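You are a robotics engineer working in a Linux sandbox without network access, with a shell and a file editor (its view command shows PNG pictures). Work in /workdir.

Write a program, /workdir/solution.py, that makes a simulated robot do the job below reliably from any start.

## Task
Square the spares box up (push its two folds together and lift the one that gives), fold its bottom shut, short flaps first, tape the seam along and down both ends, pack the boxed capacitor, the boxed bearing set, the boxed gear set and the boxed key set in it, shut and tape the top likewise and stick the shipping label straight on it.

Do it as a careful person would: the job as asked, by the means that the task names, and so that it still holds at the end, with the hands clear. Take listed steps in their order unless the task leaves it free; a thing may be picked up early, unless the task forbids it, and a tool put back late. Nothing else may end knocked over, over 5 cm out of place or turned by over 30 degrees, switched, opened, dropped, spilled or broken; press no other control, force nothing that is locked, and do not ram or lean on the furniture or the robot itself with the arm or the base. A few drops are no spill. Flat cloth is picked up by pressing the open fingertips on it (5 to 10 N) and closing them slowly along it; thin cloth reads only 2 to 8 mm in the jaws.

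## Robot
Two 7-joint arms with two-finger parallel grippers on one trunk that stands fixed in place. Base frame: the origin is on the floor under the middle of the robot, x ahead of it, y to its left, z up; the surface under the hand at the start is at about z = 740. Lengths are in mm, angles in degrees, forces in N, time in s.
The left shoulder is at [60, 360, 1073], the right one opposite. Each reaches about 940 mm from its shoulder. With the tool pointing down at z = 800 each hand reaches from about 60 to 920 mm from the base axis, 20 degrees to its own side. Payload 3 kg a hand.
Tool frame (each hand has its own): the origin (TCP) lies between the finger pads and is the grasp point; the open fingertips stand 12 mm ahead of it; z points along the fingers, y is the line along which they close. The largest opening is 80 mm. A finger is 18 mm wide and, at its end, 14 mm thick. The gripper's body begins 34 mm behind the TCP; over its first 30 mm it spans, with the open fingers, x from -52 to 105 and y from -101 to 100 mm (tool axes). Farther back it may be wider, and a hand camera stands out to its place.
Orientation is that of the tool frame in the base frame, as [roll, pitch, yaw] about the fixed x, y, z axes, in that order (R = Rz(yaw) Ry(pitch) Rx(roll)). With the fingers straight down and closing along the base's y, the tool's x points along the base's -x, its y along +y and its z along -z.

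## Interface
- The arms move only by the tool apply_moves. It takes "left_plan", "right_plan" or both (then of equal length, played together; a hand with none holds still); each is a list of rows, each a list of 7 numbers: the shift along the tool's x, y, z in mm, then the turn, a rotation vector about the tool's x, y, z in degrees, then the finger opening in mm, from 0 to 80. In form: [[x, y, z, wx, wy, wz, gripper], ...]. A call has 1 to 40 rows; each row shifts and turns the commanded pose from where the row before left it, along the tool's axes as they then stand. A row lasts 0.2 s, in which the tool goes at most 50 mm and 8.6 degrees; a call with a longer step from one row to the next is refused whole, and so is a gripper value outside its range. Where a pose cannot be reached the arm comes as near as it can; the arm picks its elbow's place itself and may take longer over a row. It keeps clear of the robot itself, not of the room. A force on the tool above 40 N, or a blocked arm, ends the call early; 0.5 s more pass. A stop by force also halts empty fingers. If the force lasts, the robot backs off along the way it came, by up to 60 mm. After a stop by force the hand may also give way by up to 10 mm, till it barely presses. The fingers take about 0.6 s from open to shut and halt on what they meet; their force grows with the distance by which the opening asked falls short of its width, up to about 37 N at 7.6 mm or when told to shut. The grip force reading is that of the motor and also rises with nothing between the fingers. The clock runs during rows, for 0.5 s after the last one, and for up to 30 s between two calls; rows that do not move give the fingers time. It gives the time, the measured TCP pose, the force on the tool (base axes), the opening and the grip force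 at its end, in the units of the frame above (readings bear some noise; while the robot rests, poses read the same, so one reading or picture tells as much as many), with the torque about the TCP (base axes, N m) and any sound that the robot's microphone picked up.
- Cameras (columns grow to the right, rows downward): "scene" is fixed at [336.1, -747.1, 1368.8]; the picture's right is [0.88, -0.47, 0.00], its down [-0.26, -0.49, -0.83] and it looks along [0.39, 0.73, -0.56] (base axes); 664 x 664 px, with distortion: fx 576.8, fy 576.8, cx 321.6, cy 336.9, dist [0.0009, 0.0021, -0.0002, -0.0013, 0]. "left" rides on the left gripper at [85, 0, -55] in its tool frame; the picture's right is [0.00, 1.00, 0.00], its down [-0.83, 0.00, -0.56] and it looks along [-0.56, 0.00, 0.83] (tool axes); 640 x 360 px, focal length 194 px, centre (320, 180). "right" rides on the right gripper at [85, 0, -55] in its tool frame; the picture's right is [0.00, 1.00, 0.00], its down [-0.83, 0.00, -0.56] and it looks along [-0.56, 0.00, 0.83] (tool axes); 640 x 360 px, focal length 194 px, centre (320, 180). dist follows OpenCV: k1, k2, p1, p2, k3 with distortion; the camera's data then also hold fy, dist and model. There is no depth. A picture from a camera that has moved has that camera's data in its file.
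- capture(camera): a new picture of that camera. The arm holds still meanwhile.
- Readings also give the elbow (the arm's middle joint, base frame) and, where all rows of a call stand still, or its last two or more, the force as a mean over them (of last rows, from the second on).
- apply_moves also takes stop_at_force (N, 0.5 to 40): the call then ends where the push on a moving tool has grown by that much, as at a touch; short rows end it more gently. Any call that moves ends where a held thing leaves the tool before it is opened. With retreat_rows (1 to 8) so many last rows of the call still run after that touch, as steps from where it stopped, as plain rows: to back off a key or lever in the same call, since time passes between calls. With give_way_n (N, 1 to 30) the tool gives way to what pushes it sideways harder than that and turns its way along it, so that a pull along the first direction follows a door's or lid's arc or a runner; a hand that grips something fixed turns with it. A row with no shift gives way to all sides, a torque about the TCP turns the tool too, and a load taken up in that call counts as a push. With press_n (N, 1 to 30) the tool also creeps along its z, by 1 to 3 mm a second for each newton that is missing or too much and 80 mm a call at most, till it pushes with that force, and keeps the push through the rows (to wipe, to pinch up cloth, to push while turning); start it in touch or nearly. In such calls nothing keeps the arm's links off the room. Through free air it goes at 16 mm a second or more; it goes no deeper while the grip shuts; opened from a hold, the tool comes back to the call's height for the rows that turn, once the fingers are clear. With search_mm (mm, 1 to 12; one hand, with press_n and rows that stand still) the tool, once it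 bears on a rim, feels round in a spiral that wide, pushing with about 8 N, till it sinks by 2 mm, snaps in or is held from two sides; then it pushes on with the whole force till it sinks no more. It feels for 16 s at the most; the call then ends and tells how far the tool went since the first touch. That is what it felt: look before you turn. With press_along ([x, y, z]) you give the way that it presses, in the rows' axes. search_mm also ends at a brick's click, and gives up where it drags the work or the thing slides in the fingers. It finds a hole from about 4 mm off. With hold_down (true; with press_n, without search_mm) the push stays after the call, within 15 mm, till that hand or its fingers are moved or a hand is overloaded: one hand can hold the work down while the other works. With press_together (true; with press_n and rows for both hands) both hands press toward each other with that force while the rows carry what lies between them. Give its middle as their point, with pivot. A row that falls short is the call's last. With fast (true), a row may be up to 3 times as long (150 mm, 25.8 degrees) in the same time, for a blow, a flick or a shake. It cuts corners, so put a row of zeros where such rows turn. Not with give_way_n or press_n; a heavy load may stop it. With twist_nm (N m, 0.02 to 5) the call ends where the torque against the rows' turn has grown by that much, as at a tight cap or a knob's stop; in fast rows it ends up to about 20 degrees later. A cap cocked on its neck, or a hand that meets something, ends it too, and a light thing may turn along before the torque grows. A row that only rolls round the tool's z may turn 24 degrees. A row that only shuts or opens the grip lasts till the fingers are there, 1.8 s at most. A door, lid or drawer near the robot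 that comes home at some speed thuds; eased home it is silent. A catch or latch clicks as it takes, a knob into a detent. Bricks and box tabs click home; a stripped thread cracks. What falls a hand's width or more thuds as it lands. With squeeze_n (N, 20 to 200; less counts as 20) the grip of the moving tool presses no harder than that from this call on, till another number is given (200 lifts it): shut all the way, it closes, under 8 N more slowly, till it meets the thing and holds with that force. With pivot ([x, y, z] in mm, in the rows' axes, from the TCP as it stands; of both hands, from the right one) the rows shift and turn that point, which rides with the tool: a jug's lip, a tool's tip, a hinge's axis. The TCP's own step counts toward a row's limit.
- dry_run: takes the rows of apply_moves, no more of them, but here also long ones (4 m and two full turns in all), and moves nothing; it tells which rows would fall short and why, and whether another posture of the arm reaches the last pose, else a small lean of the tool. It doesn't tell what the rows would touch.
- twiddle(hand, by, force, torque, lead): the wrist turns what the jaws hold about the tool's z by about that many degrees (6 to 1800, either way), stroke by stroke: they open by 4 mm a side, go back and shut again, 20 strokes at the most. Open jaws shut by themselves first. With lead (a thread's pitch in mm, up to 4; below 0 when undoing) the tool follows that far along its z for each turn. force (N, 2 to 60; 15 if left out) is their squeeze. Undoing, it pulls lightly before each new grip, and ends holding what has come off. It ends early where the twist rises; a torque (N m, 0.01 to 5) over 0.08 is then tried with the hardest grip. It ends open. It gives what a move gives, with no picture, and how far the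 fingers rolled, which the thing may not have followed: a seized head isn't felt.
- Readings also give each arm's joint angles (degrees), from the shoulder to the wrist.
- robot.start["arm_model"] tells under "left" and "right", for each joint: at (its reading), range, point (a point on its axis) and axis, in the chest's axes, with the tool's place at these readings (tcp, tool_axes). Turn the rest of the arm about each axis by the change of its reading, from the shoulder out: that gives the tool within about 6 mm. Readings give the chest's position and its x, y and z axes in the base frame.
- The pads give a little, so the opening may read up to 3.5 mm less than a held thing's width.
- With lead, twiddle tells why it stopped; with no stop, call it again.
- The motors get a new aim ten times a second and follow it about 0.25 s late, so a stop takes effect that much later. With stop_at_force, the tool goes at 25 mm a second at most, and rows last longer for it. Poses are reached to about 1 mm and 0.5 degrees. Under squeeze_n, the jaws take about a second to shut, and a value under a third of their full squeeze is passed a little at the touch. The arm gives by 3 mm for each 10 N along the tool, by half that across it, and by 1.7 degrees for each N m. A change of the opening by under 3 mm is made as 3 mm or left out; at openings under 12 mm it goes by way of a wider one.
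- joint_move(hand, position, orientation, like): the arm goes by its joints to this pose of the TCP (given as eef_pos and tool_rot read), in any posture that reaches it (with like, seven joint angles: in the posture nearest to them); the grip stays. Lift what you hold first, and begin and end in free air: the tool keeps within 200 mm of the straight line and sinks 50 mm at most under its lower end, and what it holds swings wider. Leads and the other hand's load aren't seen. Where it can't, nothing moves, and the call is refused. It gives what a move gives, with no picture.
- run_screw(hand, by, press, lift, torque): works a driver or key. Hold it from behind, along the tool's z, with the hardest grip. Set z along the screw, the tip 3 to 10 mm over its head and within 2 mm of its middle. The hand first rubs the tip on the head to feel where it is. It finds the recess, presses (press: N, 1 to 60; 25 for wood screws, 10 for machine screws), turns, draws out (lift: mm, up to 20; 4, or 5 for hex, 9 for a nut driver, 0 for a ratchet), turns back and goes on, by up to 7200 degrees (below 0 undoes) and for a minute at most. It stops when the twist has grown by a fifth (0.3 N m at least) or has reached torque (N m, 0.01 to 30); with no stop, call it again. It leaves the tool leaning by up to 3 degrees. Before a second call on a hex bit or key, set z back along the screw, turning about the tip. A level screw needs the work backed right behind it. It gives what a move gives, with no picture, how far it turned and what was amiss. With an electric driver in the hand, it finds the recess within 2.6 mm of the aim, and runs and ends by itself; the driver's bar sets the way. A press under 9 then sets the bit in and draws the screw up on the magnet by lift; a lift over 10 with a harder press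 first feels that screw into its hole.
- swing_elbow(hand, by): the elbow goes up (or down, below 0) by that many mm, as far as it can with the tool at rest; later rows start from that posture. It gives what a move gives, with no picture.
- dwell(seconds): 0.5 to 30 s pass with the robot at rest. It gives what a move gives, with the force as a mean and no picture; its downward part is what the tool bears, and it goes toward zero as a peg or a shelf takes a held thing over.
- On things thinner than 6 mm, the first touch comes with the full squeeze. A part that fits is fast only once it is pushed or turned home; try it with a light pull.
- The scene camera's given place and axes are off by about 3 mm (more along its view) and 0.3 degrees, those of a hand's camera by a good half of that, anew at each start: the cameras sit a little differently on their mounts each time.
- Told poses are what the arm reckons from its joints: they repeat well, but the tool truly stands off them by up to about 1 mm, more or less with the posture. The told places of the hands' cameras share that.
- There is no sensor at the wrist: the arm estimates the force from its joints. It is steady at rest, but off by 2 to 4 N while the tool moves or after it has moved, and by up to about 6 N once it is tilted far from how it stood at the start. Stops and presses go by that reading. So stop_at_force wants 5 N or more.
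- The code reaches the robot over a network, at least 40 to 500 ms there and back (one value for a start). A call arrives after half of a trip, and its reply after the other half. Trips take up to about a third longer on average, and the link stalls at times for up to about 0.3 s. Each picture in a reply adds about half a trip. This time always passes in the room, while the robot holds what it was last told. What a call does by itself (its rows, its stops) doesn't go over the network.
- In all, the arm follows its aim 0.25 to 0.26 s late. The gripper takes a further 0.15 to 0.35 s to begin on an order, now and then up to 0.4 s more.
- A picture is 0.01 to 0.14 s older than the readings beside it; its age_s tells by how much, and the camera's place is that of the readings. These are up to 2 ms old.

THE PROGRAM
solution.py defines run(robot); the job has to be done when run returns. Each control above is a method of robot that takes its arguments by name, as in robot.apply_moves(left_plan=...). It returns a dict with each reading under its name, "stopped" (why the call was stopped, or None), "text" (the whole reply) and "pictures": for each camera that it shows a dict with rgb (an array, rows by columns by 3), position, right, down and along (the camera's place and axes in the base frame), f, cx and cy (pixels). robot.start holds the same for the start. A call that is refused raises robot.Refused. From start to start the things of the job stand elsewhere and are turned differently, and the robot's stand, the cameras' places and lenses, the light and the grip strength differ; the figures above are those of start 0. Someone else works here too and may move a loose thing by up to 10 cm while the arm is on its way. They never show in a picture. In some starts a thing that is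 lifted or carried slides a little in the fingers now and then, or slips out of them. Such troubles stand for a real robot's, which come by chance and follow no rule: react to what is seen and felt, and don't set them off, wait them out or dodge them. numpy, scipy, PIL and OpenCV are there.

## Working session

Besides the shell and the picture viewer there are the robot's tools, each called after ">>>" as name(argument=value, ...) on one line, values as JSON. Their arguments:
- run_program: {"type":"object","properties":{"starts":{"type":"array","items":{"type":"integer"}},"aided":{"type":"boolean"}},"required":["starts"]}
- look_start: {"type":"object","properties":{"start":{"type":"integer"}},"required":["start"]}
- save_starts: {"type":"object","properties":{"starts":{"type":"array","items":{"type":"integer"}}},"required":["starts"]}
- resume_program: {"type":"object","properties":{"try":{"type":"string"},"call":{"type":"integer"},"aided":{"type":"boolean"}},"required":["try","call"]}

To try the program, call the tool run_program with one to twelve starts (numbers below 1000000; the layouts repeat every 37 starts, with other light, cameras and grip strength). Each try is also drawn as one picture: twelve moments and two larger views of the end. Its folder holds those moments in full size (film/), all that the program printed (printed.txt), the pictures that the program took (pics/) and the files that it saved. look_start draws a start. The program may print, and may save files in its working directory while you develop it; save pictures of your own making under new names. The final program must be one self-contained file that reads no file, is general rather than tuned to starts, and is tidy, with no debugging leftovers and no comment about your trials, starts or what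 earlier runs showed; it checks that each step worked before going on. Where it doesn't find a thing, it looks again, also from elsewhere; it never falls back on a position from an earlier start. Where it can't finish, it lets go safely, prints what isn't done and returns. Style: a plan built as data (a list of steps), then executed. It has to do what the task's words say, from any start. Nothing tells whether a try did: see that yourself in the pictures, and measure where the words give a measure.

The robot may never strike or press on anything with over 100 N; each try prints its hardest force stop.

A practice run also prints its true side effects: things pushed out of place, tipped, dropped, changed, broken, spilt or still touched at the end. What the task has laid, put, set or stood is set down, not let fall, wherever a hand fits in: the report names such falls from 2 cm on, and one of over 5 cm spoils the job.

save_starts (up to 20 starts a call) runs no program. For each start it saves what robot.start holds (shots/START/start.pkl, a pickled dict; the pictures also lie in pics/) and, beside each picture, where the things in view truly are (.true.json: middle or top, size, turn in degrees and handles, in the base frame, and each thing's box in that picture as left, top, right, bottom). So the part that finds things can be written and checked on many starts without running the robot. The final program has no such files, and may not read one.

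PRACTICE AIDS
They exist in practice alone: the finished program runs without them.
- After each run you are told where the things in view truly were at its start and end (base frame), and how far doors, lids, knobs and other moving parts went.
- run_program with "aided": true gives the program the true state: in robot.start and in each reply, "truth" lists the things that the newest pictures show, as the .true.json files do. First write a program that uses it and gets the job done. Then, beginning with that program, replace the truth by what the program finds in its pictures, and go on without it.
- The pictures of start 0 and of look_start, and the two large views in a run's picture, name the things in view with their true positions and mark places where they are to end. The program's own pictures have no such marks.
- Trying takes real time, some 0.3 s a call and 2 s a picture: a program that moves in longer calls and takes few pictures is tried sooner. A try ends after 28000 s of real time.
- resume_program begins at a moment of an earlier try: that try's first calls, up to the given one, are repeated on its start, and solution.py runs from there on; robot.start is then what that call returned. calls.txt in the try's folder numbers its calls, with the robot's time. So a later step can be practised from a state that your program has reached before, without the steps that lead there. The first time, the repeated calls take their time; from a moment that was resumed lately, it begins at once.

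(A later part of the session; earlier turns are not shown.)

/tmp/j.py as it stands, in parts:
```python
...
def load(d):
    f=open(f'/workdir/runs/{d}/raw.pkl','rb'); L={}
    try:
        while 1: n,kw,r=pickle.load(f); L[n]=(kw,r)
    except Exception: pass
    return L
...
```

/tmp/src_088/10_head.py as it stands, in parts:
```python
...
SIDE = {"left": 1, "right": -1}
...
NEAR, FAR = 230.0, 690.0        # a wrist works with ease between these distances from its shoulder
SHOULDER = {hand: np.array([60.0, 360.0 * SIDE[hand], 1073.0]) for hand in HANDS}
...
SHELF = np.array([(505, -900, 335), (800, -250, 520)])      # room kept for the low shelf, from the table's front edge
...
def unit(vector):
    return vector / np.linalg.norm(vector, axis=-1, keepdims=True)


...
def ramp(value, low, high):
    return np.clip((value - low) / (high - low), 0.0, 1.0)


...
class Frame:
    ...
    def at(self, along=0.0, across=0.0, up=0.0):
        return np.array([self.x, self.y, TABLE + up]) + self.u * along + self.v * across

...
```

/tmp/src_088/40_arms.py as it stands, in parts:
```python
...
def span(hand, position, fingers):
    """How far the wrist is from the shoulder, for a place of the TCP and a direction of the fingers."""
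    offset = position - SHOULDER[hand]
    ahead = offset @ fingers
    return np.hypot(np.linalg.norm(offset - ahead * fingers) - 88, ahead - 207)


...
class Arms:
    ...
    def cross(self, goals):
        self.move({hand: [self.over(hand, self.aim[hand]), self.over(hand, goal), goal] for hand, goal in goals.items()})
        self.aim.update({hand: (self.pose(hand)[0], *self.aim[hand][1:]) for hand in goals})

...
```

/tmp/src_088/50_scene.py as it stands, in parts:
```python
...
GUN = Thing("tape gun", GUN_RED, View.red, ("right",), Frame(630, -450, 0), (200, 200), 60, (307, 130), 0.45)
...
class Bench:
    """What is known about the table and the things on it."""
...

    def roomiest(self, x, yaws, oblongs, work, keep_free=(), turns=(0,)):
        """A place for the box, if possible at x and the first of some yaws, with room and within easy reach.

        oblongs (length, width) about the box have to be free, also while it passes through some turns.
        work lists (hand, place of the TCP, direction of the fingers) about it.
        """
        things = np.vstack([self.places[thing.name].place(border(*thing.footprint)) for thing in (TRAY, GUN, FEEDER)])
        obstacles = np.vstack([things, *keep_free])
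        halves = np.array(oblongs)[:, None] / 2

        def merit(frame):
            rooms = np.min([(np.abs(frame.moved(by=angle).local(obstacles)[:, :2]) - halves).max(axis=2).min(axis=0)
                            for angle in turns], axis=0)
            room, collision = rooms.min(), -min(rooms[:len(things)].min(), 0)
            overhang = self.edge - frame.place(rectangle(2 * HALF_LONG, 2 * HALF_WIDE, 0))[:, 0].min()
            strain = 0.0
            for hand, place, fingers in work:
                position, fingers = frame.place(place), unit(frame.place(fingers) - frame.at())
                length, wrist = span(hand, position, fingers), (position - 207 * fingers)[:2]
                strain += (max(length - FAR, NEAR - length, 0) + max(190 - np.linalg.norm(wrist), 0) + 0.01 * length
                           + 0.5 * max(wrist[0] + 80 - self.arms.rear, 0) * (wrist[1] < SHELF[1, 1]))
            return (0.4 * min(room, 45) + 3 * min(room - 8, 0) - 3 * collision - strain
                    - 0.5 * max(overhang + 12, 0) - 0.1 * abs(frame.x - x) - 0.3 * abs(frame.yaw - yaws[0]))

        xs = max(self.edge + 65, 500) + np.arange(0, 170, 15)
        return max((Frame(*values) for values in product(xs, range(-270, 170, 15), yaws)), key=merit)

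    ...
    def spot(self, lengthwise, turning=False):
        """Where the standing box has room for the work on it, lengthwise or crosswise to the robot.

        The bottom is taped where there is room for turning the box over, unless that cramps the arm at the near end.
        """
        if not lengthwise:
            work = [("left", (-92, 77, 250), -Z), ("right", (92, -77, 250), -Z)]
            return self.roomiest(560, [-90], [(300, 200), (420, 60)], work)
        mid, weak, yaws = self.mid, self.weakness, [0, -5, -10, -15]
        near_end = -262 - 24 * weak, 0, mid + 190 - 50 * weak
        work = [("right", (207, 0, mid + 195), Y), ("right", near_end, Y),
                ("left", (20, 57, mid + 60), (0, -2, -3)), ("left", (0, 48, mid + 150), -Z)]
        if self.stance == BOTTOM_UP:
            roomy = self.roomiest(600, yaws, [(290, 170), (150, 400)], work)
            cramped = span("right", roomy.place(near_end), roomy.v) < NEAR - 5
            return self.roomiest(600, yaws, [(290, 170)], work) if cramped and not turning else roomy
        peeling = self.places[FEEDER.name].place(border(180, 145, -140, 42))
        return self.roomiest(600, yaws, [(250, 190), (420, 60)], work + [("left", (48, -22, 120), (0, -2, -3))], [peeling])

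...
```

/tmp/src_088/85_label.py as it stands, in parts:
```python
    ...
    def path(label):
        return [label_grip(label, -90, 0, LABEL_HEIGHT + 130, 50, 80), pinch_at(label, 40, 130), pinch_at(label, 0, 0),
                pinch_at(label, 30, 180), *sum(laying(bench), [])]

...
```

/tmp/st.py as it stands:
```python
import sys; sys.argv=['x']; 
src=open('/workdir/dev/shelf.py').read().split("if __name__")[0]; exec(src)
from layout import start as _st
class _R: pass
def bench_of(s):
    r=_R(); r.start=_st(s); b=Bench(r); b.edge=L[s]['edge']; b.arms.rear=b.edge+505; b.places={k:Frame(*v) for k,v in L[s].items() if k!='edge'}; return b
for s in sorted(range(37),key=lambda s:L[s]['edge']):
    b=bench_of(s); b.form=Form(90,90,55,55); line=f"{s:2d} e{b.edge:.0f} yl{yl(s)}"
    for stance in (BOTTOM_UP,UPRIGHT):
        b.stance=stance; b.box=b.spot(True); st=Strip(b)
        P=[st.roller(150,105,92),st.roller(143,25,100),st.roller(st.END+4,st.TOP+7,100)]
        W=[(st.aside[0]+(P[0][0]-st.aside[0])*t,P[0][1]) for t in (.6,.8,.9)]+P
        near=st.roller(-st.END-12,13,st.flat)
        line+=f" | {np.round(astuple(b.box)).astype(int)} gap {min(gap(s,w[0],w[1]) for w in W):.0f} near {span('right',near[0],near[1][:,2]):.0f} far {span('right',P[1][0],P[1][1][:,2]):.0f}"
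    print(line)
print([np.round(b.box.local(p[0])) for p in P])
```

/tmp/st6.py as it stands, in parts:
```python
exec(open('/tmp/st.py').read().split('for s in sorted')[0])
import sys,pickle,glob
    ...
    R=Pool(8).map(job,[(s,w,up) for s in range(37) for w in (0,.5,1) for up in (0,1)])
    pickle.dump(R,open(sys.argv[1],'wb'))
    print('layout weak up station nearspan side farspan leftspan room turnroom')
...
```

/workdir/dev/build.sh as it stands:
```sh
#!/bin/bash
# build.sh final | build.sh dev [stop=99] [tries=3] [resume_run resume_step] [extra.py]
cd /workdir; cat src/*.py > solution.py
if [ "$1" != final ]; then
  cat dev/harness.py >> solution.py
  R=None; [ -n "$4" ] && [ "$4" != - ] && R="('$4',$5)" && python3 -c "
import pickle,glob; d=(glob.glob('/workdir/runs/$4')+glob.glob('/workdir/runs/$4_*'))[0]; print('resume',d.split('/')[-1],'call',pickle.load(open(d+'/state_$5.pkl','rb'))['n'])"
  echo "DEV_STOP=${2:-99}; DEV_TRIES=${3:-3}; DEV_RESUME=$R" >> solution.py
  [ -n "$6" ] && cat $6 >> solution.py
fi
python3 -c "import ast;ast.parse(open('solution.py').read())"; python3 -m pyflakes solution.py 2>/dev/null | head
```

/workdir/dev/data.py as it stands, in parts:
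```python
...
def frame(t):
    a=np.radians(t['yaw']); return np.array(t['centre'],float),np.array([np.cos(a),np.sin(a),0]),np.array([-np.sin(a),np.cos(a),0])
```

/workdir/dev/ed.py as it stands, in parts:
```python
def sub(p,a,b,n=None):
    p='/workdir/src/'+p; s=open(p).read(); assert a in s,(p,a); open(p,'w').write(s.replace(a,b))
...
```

```bash
cd /workdir && sed -i 's/^exec(open/import os; OUT=os.environ["OUT"]\nexec(open/; s/sys.argv\[1\]/OUT/; s/Pool(8)/Pool(2)/' /tmp/st6.py && dev/build.sh final && cd dev && head -5 shelf.py | cut -c1-200 && time OUT=/tmp/old.pkl python3 /tmp/st6.py
```

```text
import sys,glob,pickle,re; sys.path.insert(0,'/workdir/dev')
exec(open('/workdir/dev/vw.py').read())
L=pickle.load(open('/workdir/dev/layouts.pkl','rb')); DY=pickle.load(open('/workdir/dev/dy.pkl','rb'))
def yl(s): (a,l),(b,r)=DY[s]; return l if a>b else r+1250
def gap(s,p,A):
layout weak up station nearspan side farspan leftspan room turnroom
-- 4
(33, 1, 1, [625, -150, 0], 157, 231, 696, 646, 47, -25)
(33, 0.5, 1, [625, -150, 0], 163, 231, 696, 646, 47, -25)
(14, 1, 1, [625, -105, 0], 175, 219, 698, 619, 51, 5)
(14, 0.5, 1, [625, -105, 0], 180, 219, 698, 619, 51, 5)
(18, 1, 1, [635, -120, -5], 186, 197, 689, 639, 29, -70)
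(18, 0.5, 1, [635, -120, -5], 190, 197, 689, 639, 29, -70)
(2, 1, 1, [610, -60, 0], 192, 192, 688, 581, 49, -52)
(35, 1, 1, [610, -60, 0], 192, 192, 688, 581, 45, 3)
(2, 0.5, 1, [610, -60, 0], 196, 192, 688, 581, 49, -52)
(35, 0.5, 1, [610, -60, 0], 196, 192, 688, 581, 45, 3)
-- 5
(7, 0.5, 1, [610, 135, -15], 421, -35, 679, 531, 30, -25)
(7, 1, 1, [610, 135, -15], 421, -35, 679, 531, 30, -25)
(9, 1, 0, [530, -30, -15], 233, -17, 555, 526, 66, 9)
(5, 0.5, 0, [515, 15, -10], 243, -6, 571, 486, 48, 54)
(5, 1, 0, [515, 15, -10], 242, -6, 571, 486, 48, 54)
(5, 0.5, 1, [575, 120, -10], 367, 1, 662, 484, 55, -59)
(5, 1, 1, [575, 120, -10], 368, 1, 662, 484, 55, -59)
(8, 0.5, 0, [575, -45, -15], 238, 28, 597, 570, 51, 55)
(8, 1, 0, [575, -45, -15], 236, 28, 597, 570, 51, 55)
(26, 0.5, 0, [515, 30, -5], 229, 34, 596, 475, 38, 32)
-- 6
(17, 0.5, 1, [675, 0, -15], 341, 89, 702, 621, 54, -51)
(17, 1, 1, [675, 0, -15], 339, 89, 702, 621, 54, -51)
(7, 0.5, 0, [610, 0, 0], 230, 176, 701, 565, 91, 61)
(12, 0.5, 0, [610, 0, 0], 230, 176, 701, 565, 120, 80)
(22, 0.5, 0, [665, -135, -10], 208, 191, 701, 688, 78, 34)
(22, 1, 0, [665, -120, -10], 212, 185, 701, 679, 91, 23)
(1, 0.5, 1, [610, 75, -5], 323, 104, 700, 520, 64, -12)
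(1, 1, 1, [610, 75, -5], 321, 104, 700, 520, 64, -12)
(2, 0, 0, [640, -165, 0], 235, 323, 699, 680, 57, 27)
(35, 0, 0, [640, -150, 0], 235, 323, 699, 671, 54, 48)
-- 7
(31, 0, 0, [660, -150, -10], 234, 297, 681, 693, 112, 27)
(18, 1, 0, [665, -135, -15], 227, 149, 681, 692, 28, -48)
(22, 0.5, 0, [665, -135, -10], 208, 191, 701, 688, 78, 34)
(31, 1, 0, [660, -135, -15], 224, 145, 676, 688, 125, 10)
(31, 0.5, 0, [660, -135, -10], 204, 187, 696, 684, 115, 12)
(33, 0.5, 0, [655, -135, -15], 223, 141, 671, 684, 45, -57)
(35, 0.5, 0, [655, -135, -15], 223, 141, 671, 684, 71, 30)
(2, 0, 0, [640, -165, 0], 235, 323, 699, 680, 57, 27)
(18, 0, 0, [650, -135, -15], 233, 254, 651, 680, 26, -54)
(33, 0, 0, [655, -135, -10], 234, 290, 676, 680, 42, -57)
-- 8
(14, 0, 0, [610, -30, 0], 239, 293, 680, 579, 10, 8)
(14, 0.5, 0, [610, -30, 0], 206, 184, 695, 579, 10, 8)
(9, 0, 0, [500, 60, 0], 233, 183, 598, 445, 16, 31)
(9, 0.5, 0, [500, 60, 0], 228, 56, 613, 445, 16, 31)
(18, 0.5, 0, [650, -120, -15], 231, 129, 666, 671, 19, -66)
(18, 0, 0, [650, -135, -15], 233, 254, 651, 680, 26, -54)
(24, 0, 1, [560, 135, 0], 333, 243, 688, 449, 27, -31)
(24, 0.5, 1, [560, 135, 0], 330, 91, 696, 449, 27, -31)
(24, 1, 1, [560, 135, 0], 328, 91, 696, 449, 27, -31)
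(18, 1, 0, [665, -135, -15], 227, 149, 681, 692, 28, -48)
real	1m54.374s
user	3m43.327s
sys	0m0.284s
```

```bash
cd /workdir && cp -r src /tmp/src_093 && python3 - <<'EOF'
import sys; sys.path.insert(0,'dev')
from ed import sub
f='50_scene.py'
sub(f,'''    def roomiest(self, x, yaws, oblongs, work, keep_free=(), turns=(0,)):
        """A place for the box, if possible at x and the first of some yaws, with room and within easy reach.

        oblongs (length, width) about the box have to be free, also while it passes through some turns.
        work lists (hand, place of the TCP, direction of the fingers) about it.
        """
''','''    def strain(self, frame, hand, place, fingers):
        """By how much an arm leaves its easy reach, for a place of the TCP and a direction of the fingers in a frame.

        The wrist also keeps off the trunk and the shelf, and runs out of turn if level fingers point away from the shoulder.
        """
        position, fingers = frame.place(place), unit(frame.place(fingers) - frame.at())
        length, wrist = span(hand, position, fingers), (position - 207 * fingers)[:2]
        slant = abs(np.cross(position - SHOULDER[hand], fingers)[2])
        return (max(length - FAR, NEAR - length, 0) + 0.01 * length + max(190 - np.linalg.norm(wrist), 0)
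                + 0.5 * max(wrist[0] + 80 - self.arms.rear, 0) * (wrist[1] < SHELF[1, 1])
                + 0.7 * max(160 - slant, 0) * (abs(fingers[2]) < 0.2))

    def roomiest(self, x, yaws, oblongs, work, keep_free=(), turns=(0,)):
        """A place for the box, if possible at x and the first of some yaws, with room and within easy reach.

        oblongs (length, width) about the box have to be free, also while it passes through some turns.
        work lists (hand, place of the TCP, direction of the fingers) about it.
        """
''')
sub(f,'''            strain = 0.0
            for hand, place, fingers in work:
                position, fingers = frame.place(place), unit(frame.place(fingers) - frame.at())
                length, wrist = span(hand, position, fingers), (position - 207 * fingers)[:2]
                strain += (max(length - FAR, NEAR - length, 0) + max(190 - np.linalg.norm(wrist), 0) + 0.01 * length
                           + 0.5 * max(wrist[0] + 80 - self.arms.rear, 0) * (wrist[1] < SHELF[1, 1]))
''','''            strain = sum(self.strain(frame, *task) for task in work)
''')
sub(f,'''        The bottom is taped where there is room for turning the box over, unless that cramps the arm at the near end.
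        """''','''        The bottom is taped where there is room for turning the box over, unless that cramps the arm at the near end.
        In a weak grip the gun sags, and the hand turns toward its nose to make up for that.
        """''')
sub(f,'''        mid, weak, yaws = self.mid, self.weakness, [0, -5, -10, -15]
        near_end = -262 - 24 * weak, 0, mid + 190 - 50 * weak
        work = [("right", (207, 0, mid + 195), Y), ("right", near_end, Y),
''','''        mid, weak, sag, yaws = self.mid, self.weakness, ramp(self.weakness, 0.2, 0.4), [0, -5, -10, -15]
        near_end = "right", (-262 - 24 * weak, 0, mid + 190 - 50 * weak), (0.32 * sag, 1, -0.15 * sag)
        work = [("right", (207, 0, mid + 195), (0, 1, -0.35 * sag)), near_end,
''')
sub(f,'''            cramped = span("right", roomy.place(near_end), roomy.v) < NEAR - 5
''','''            cramped = self.strain(roomy, *near_end) > 8 + 20 * sag
''')
EOF
dev/build.sh final && cd dev && time OUT=/tmp/new.pkl python3 /tmp/st6.py
```

```text
layout weak up station nearspan side farspan leftspan room turnroom
-- 4
(18, 1, 1, [650, -120, -5], 197, 211, 704, 651, 27, -72)
(18, 1, 0, [665, -135, -10], 201, 191, 701, 688, 36, -56)
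(18, 0.5, 1, [650, -120, -5], 202, 211, 704, 651, 27, -72)
(31, 0.5, 0, [660, -135, -10], 204, 187, 696, 684, 115, 12)
(4, 1, 0, [620, -30, 0], 206, 193, 704, 588, 105, 39)
(14, 0.5, 0, [610, -30, 0], 206, 184, 695, 579, 10, 8)
(34, 0.5, 0, [665, -135, -10], 208, 191, 701, 688, 37, 9)
(13, 1, 1, [620, -45, 0], 209, 197, 701, 581, 22, -73)
(23, 1, 1, [620, -45, 0], 209, 197, 701, 581, 32, -30)
(31, 1, 0, [675, -135, -10], 209, 200, 711, 696, 100, 10)
-- 5
(15, 0.5, 1, [560, 165, -15], 431, -92, 646, 479, 30, -69)
(15, 1, 1, [560, 165, -15], 430, -92, 646, 479, 30, -69)
(7, 1, 1, [565, 165, -15], 432, -87, 651, 484, 32, -15)
(5, 0.5, 1, [560, 150, -15], 416, -84, 639, 480, 27, -70)
(24, 0.5, 1, [560, 150, -15], 416, -84, 639, 480, 26, -63)
(24, 1, 1, [575, 150, -15], 421, -71, 653, 495, 22, -74)
(5, 1, 1, [575, 135, -15], 407, -64, 647, 496, 37, -71)
(7, 0.5, 1, [595, 75, 0], 299, 141, 706, 503, 50, 28)
(5, 0.5, 0, [590, 15, 0], 232, 153, 685, 541, 37, 9)
(0, 0.5, 0, [650, -90, -10], 229, 158, 687, 651, 60, 39)
-- 6
(23, 1, 0, [665, -30, -5], 256, 192, 729, 629, 6, 5)
(2, 1, 0, [655, -60, -5], 227, 194, 715, 635, 48, -55)
(6, 1, 0, [655, -60, -5], 227, 194, 715, 635, 69, 34)
(11, 1, 0, [655, -60, -5], 227, 194, 715, 635, 98, 24)
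(28, 1, 0, [655, -60, -5], 227, 194, 715, 635, 44, 51)
(29, 1, 0, [655, -60, -5], 227, 194, 715, 635, 73, 45)
(17, 1, 1, [630, -30, 0], 226, 203, 713, 582, 86, -17)
(1, 1, 0, [625, -15, 0], 221, 194, 712, 584, 69, 32)
(17, 0.5, 0, [675, -105, -10], 235, 187, 711, 679, 88, 44)
(17, 1, 0, [675, -105, -10], 230, 187, 711, 679, 88, 44)
-- 7
(31, 1, 0, [675, -135, -10], 209, 200, 711, 696, 100, 10)
(31, 0, 0, [660, -150, -10], 234, 297, 681, 693, 112, 27)
(18, 1, 0, [665, -135, -10], 201, 191, 701, 688, 36, -56)
(34, 0.5, 0, [665, -135, -10], 208, 191, 701, 688, 37, 9)
(31, 0.5, 0, [660, -135, -10], 204, 187, 696, 684, 115, 12)
(33, 0.5, 0, [670, -120, -10], 222, 189, 706, 683, 24, -73)
(33, 1, 0, [670, -120, -10], 215, 189, 706, 683, 24, -73)
(35, 0.5, 0, [670, -120, -10], 222, 189, 706, 683, 50, 16)
(35, 1, 0, [670, -120, -10], 215, 189, 706, 683, 50, 16)
(2, 0, 0, [640, -165, 0], 235, 323, 699, 680, 57, 27)
-- 8
(9, 0.5, 1, [605, -15, 0], 226, 175, 692, 553, 6, -22)
(23, 1, 0, [665, -30, -5], 256, 192, 729, 629, 6, 5)
(13, 0.5, 0, [635, -30, -5], 243, 165, 699, 604, 8, -69)
(13, 1, 0, [635, -30, -5], 239, 165, 699, 604, 8, -69)
(15, 0.5, 0, [605, 30, 0], 253, 163, 703, 547, 8, 35)
(15, 1, 0, [605, 30, 0], 250, 163, 703, 547, 8, 35)
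(14, 0, 0, [610, -30, 0], 239, 293, 680, 579, 10, 8)
(14, 0.5, 0, [610, -30, 0], 206, 184, 695, 579, 10, 8)
(32, 0.5, 0, [665, -105, -10], 228, 178, 701, 671, 10, 29)
(9, 1, 1, [620, -30, 0], 220, 193, 703, 573, 11, -21)
real	2m6.919s
user	4m9.004s
sys	0m0.275s
```

```bash
cd /workdir && python3 - <<'EOF'
import sys; sys.path.insert(0,'dev')
from ed import sub
f='50_scene.py'
sub(f,'''        slant = abs(np.cross(position - SHOULDER[hand], fingers)[2])
''','''        inward = SIDE[hand] * np.cross(fingers, position - SHOULDER[hand])[2]
''')
sub(f,'''0.7 * max(160 - slant, 0)''','''0.7 * max(115 - inward, 0)''')
sub(f,'''The wrist also keeps off the trunk and the shelf, and runs out of turn if level fingers point away from the shoulder.''',
'''The wrist also keeps off the trunk and the shelf, and it runs out of turn unless level fingers point well inward.''')
EOF
dev/build.sh final && cd dev && time OUT=/tmp/new.pkl python3 /tmp/st6.py && python3 - <<'EOF'
import pickle
A,B=pickle.load(open('/tmp/old.pkl','rb')),pickle.load(open('/tmp/new.pkl','rb'))
print('changed for strong grips:',[(a[0],a[2],a[3],b[3]) for a,b in zip(A,B) if a[1]==0 and a[3]!=b[3]])
for w in (0,.5,1): print(w,'needs shove old/new',sum(a[9]<-10 for a in A if a[1]==w and not a[2]),sum(a[9]<-10 for a in B if a[1]==w and not a[2]))
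EOF
```

```text
layout weak up station nearspan side farspan leftspan room turnroom
-- 4
(2, 1, 0, [655, -150, -15], 209, 149, 671, 693, 74, 14)
(13, 1, 1, [620, -45, 0], 209, 197, 701, 581, 22, -73)
(23, 1, 1, [620, -45, 0], 209, 197, 701, 581, 32, -30)
(18, 0.5, 1, [620, -105, -10], 210, 139, 655, 622, 14, -73)
(2, 0.5, 0, [655, -150, -15], 212, 149, 671, 693, 74, 14)
(13, 0.5, 1, [620, -45, 0], 213, 197, 701, 581, 22, -73)
(23, 0.5, 1, [620, -45, 0], 213, 197, 701, 581, 32, -30)
(18, 1, 1, [635, -105, -10], 217, 152, 670, 634, 12, -72)
(21, 1, 1, [620, -60, -5], 219, 162, 679, 593, 30, -70)
(33, 1, 1, [655, -120, -10], 219, 176, 690, 659, 27, -64)
-- 5
(15, 0.5, 1, [560, 135, 0], 330, 91, 696, 449, 52, -36)
(15, 1, 1, [560, 135, 0], 328, 91, 696, 449, 52, -36)
(24, 0.5, 1, [575, 120, 0], 324, 109, 704, 468, 40, -46)
(24, 1, 1, [575, 120, 0], 322, 109, 704, 468, 40, -46)
(5, 0, 0, [515, 15, -10], 244, 126, 557, 486, 48, 54)
(33, 0.5, 1, [640, -135, -15], 225, 128, 655, 660, 49, -53)
(9, 0.5, 0, [650, -120, -15], 231, 129, 666, 671, 13, 7)
(9, 1, 0, [650, -120, -15], 224, 129, 666, 671, 13, 7)
(23, 0.5, 0, [650, -120, -15], 231, 129, 666, 671, 74, 36)
(5, 0.5, 1, [590, 90, 0], 307, 132, 707, 493, 57, -35)
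-- 6
(5, 0.5, 1, [590, 90, 0], 307, 132, 707, 493, 57, -35)
(5, 1, 1, [590, 90, 0], 305, 132, 707, 493, 57, -35)
(7, 0.5, 1, [595, 75, 0], 299, 141, 706, 503, 50, 28)
(7, 1, 1, [595, 75, 0], 296, 141, 706, 503, 50, 28)
(24, 0.5, 1, [575, 120, 0], 324, 109, 704, 468, 40, -46)
(24, 1, 1, [575, 120, 0], 322, 109, 704, 468, 40, -46)
(30, 0.5, 1, [610, 15, 0], 253, 171, 703, 542, 100, -3)
(30, 1, 1, [610, 15, 0], 251, 171, 703, 542, 100, -3)
(28, 1, 0, [640, -45, -5], 229, 175, 702, 615, 58, 38)
(1, 0.5, 1, [595, 60, 0], 285, 145, 701, 509, 72, 16)
-- 7
(14, 1, 0, [670, -135, -15], 230, 153, 686, 696, 60, 8)
(33, 1, 0, [670, -135, -15], 230, 153, 686, 696, 41, -67)
(35, 1, 0, [670, -135, -15], 230, 153, 686, 696, 56, 26)
(2, 0.5, 0, [655, -150, -15], 212, 149, 671, 693, 74, 14)
(2, 1, 0, [655, -150, -15], 209, 149, 671, 693, 74, 14)
(31, 0, 0, [660, -150, -10], 234, 297, 681, 693, 112, 27)
(18, 0.5, 0, [665, -135, -15], 230, 149, 681, 692, 28, -48)
(18, 1, 0, [665, -135, -15], 227, 149, 681, 692, 28, -48)
(22, 0.5, 0, [665, -135, -15], 230, 149, 681, 692, 65, 30)
(22, 1, 0, [665, -135, -15], 227, 149, 681, 692, 65, 30)
-- 8
(13, 0.5, 0, [620, -30, -5], 234, 151, 685, 591, 9, -71)
(13, 1, 0, [620, -30, -5], 232, 151, 685, 591, 9, -71)
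(14, 0, 0, [610, -30, 0], 239, 293, 680, 579, 10, 8)
(18, 1, 1, [635, -105, -10], 217, 152, 670, 634, 12, -72)
(26, 0.5, 0, [575, 15, 0], 225, 139, 670, 528, 12, 9)
(26, 1, 0, [575, 15, 0], 222, 139, 670, 528, 12, 9)
(9, 0.5, 0, [650, -120, -15], 231, 129, 666, 671, 13, 7)
(9, 1, 0, [650, -120, -15], 224, 129, 666, 671, 13, 7)
(18, 0.5, 1, [620, -105, -10], 210, 139, 655, 622, 14, -73)
(9, 0, 0, [500, 60, 0], 233, 183, 598, 445, 16, 31)
changed for strong grips: []
0 needs shove old/new 4 4
0.5 needs shove old/new 6 4
1 needs shove old/new 7 4
real	1m59.462s
user	3m53.395s
sys	0m0.284s
```

```bash
cd /workdir && cat > /tmp/extra_weak.py <<'EOF'
_take=Bench.take
def _take2(self,hand,name,way,load,squeeze): return _take(self,hand,name,way,load,20 if name==GUN.name else squeeze)
Bench.take=_take2
Bench.weakness=property(lambda s:1.0,lambda s,v:None)
EOF
dev/build.sh dev 99 5 - - /tmp/extra_weak.py
```

```text
(no output)
```

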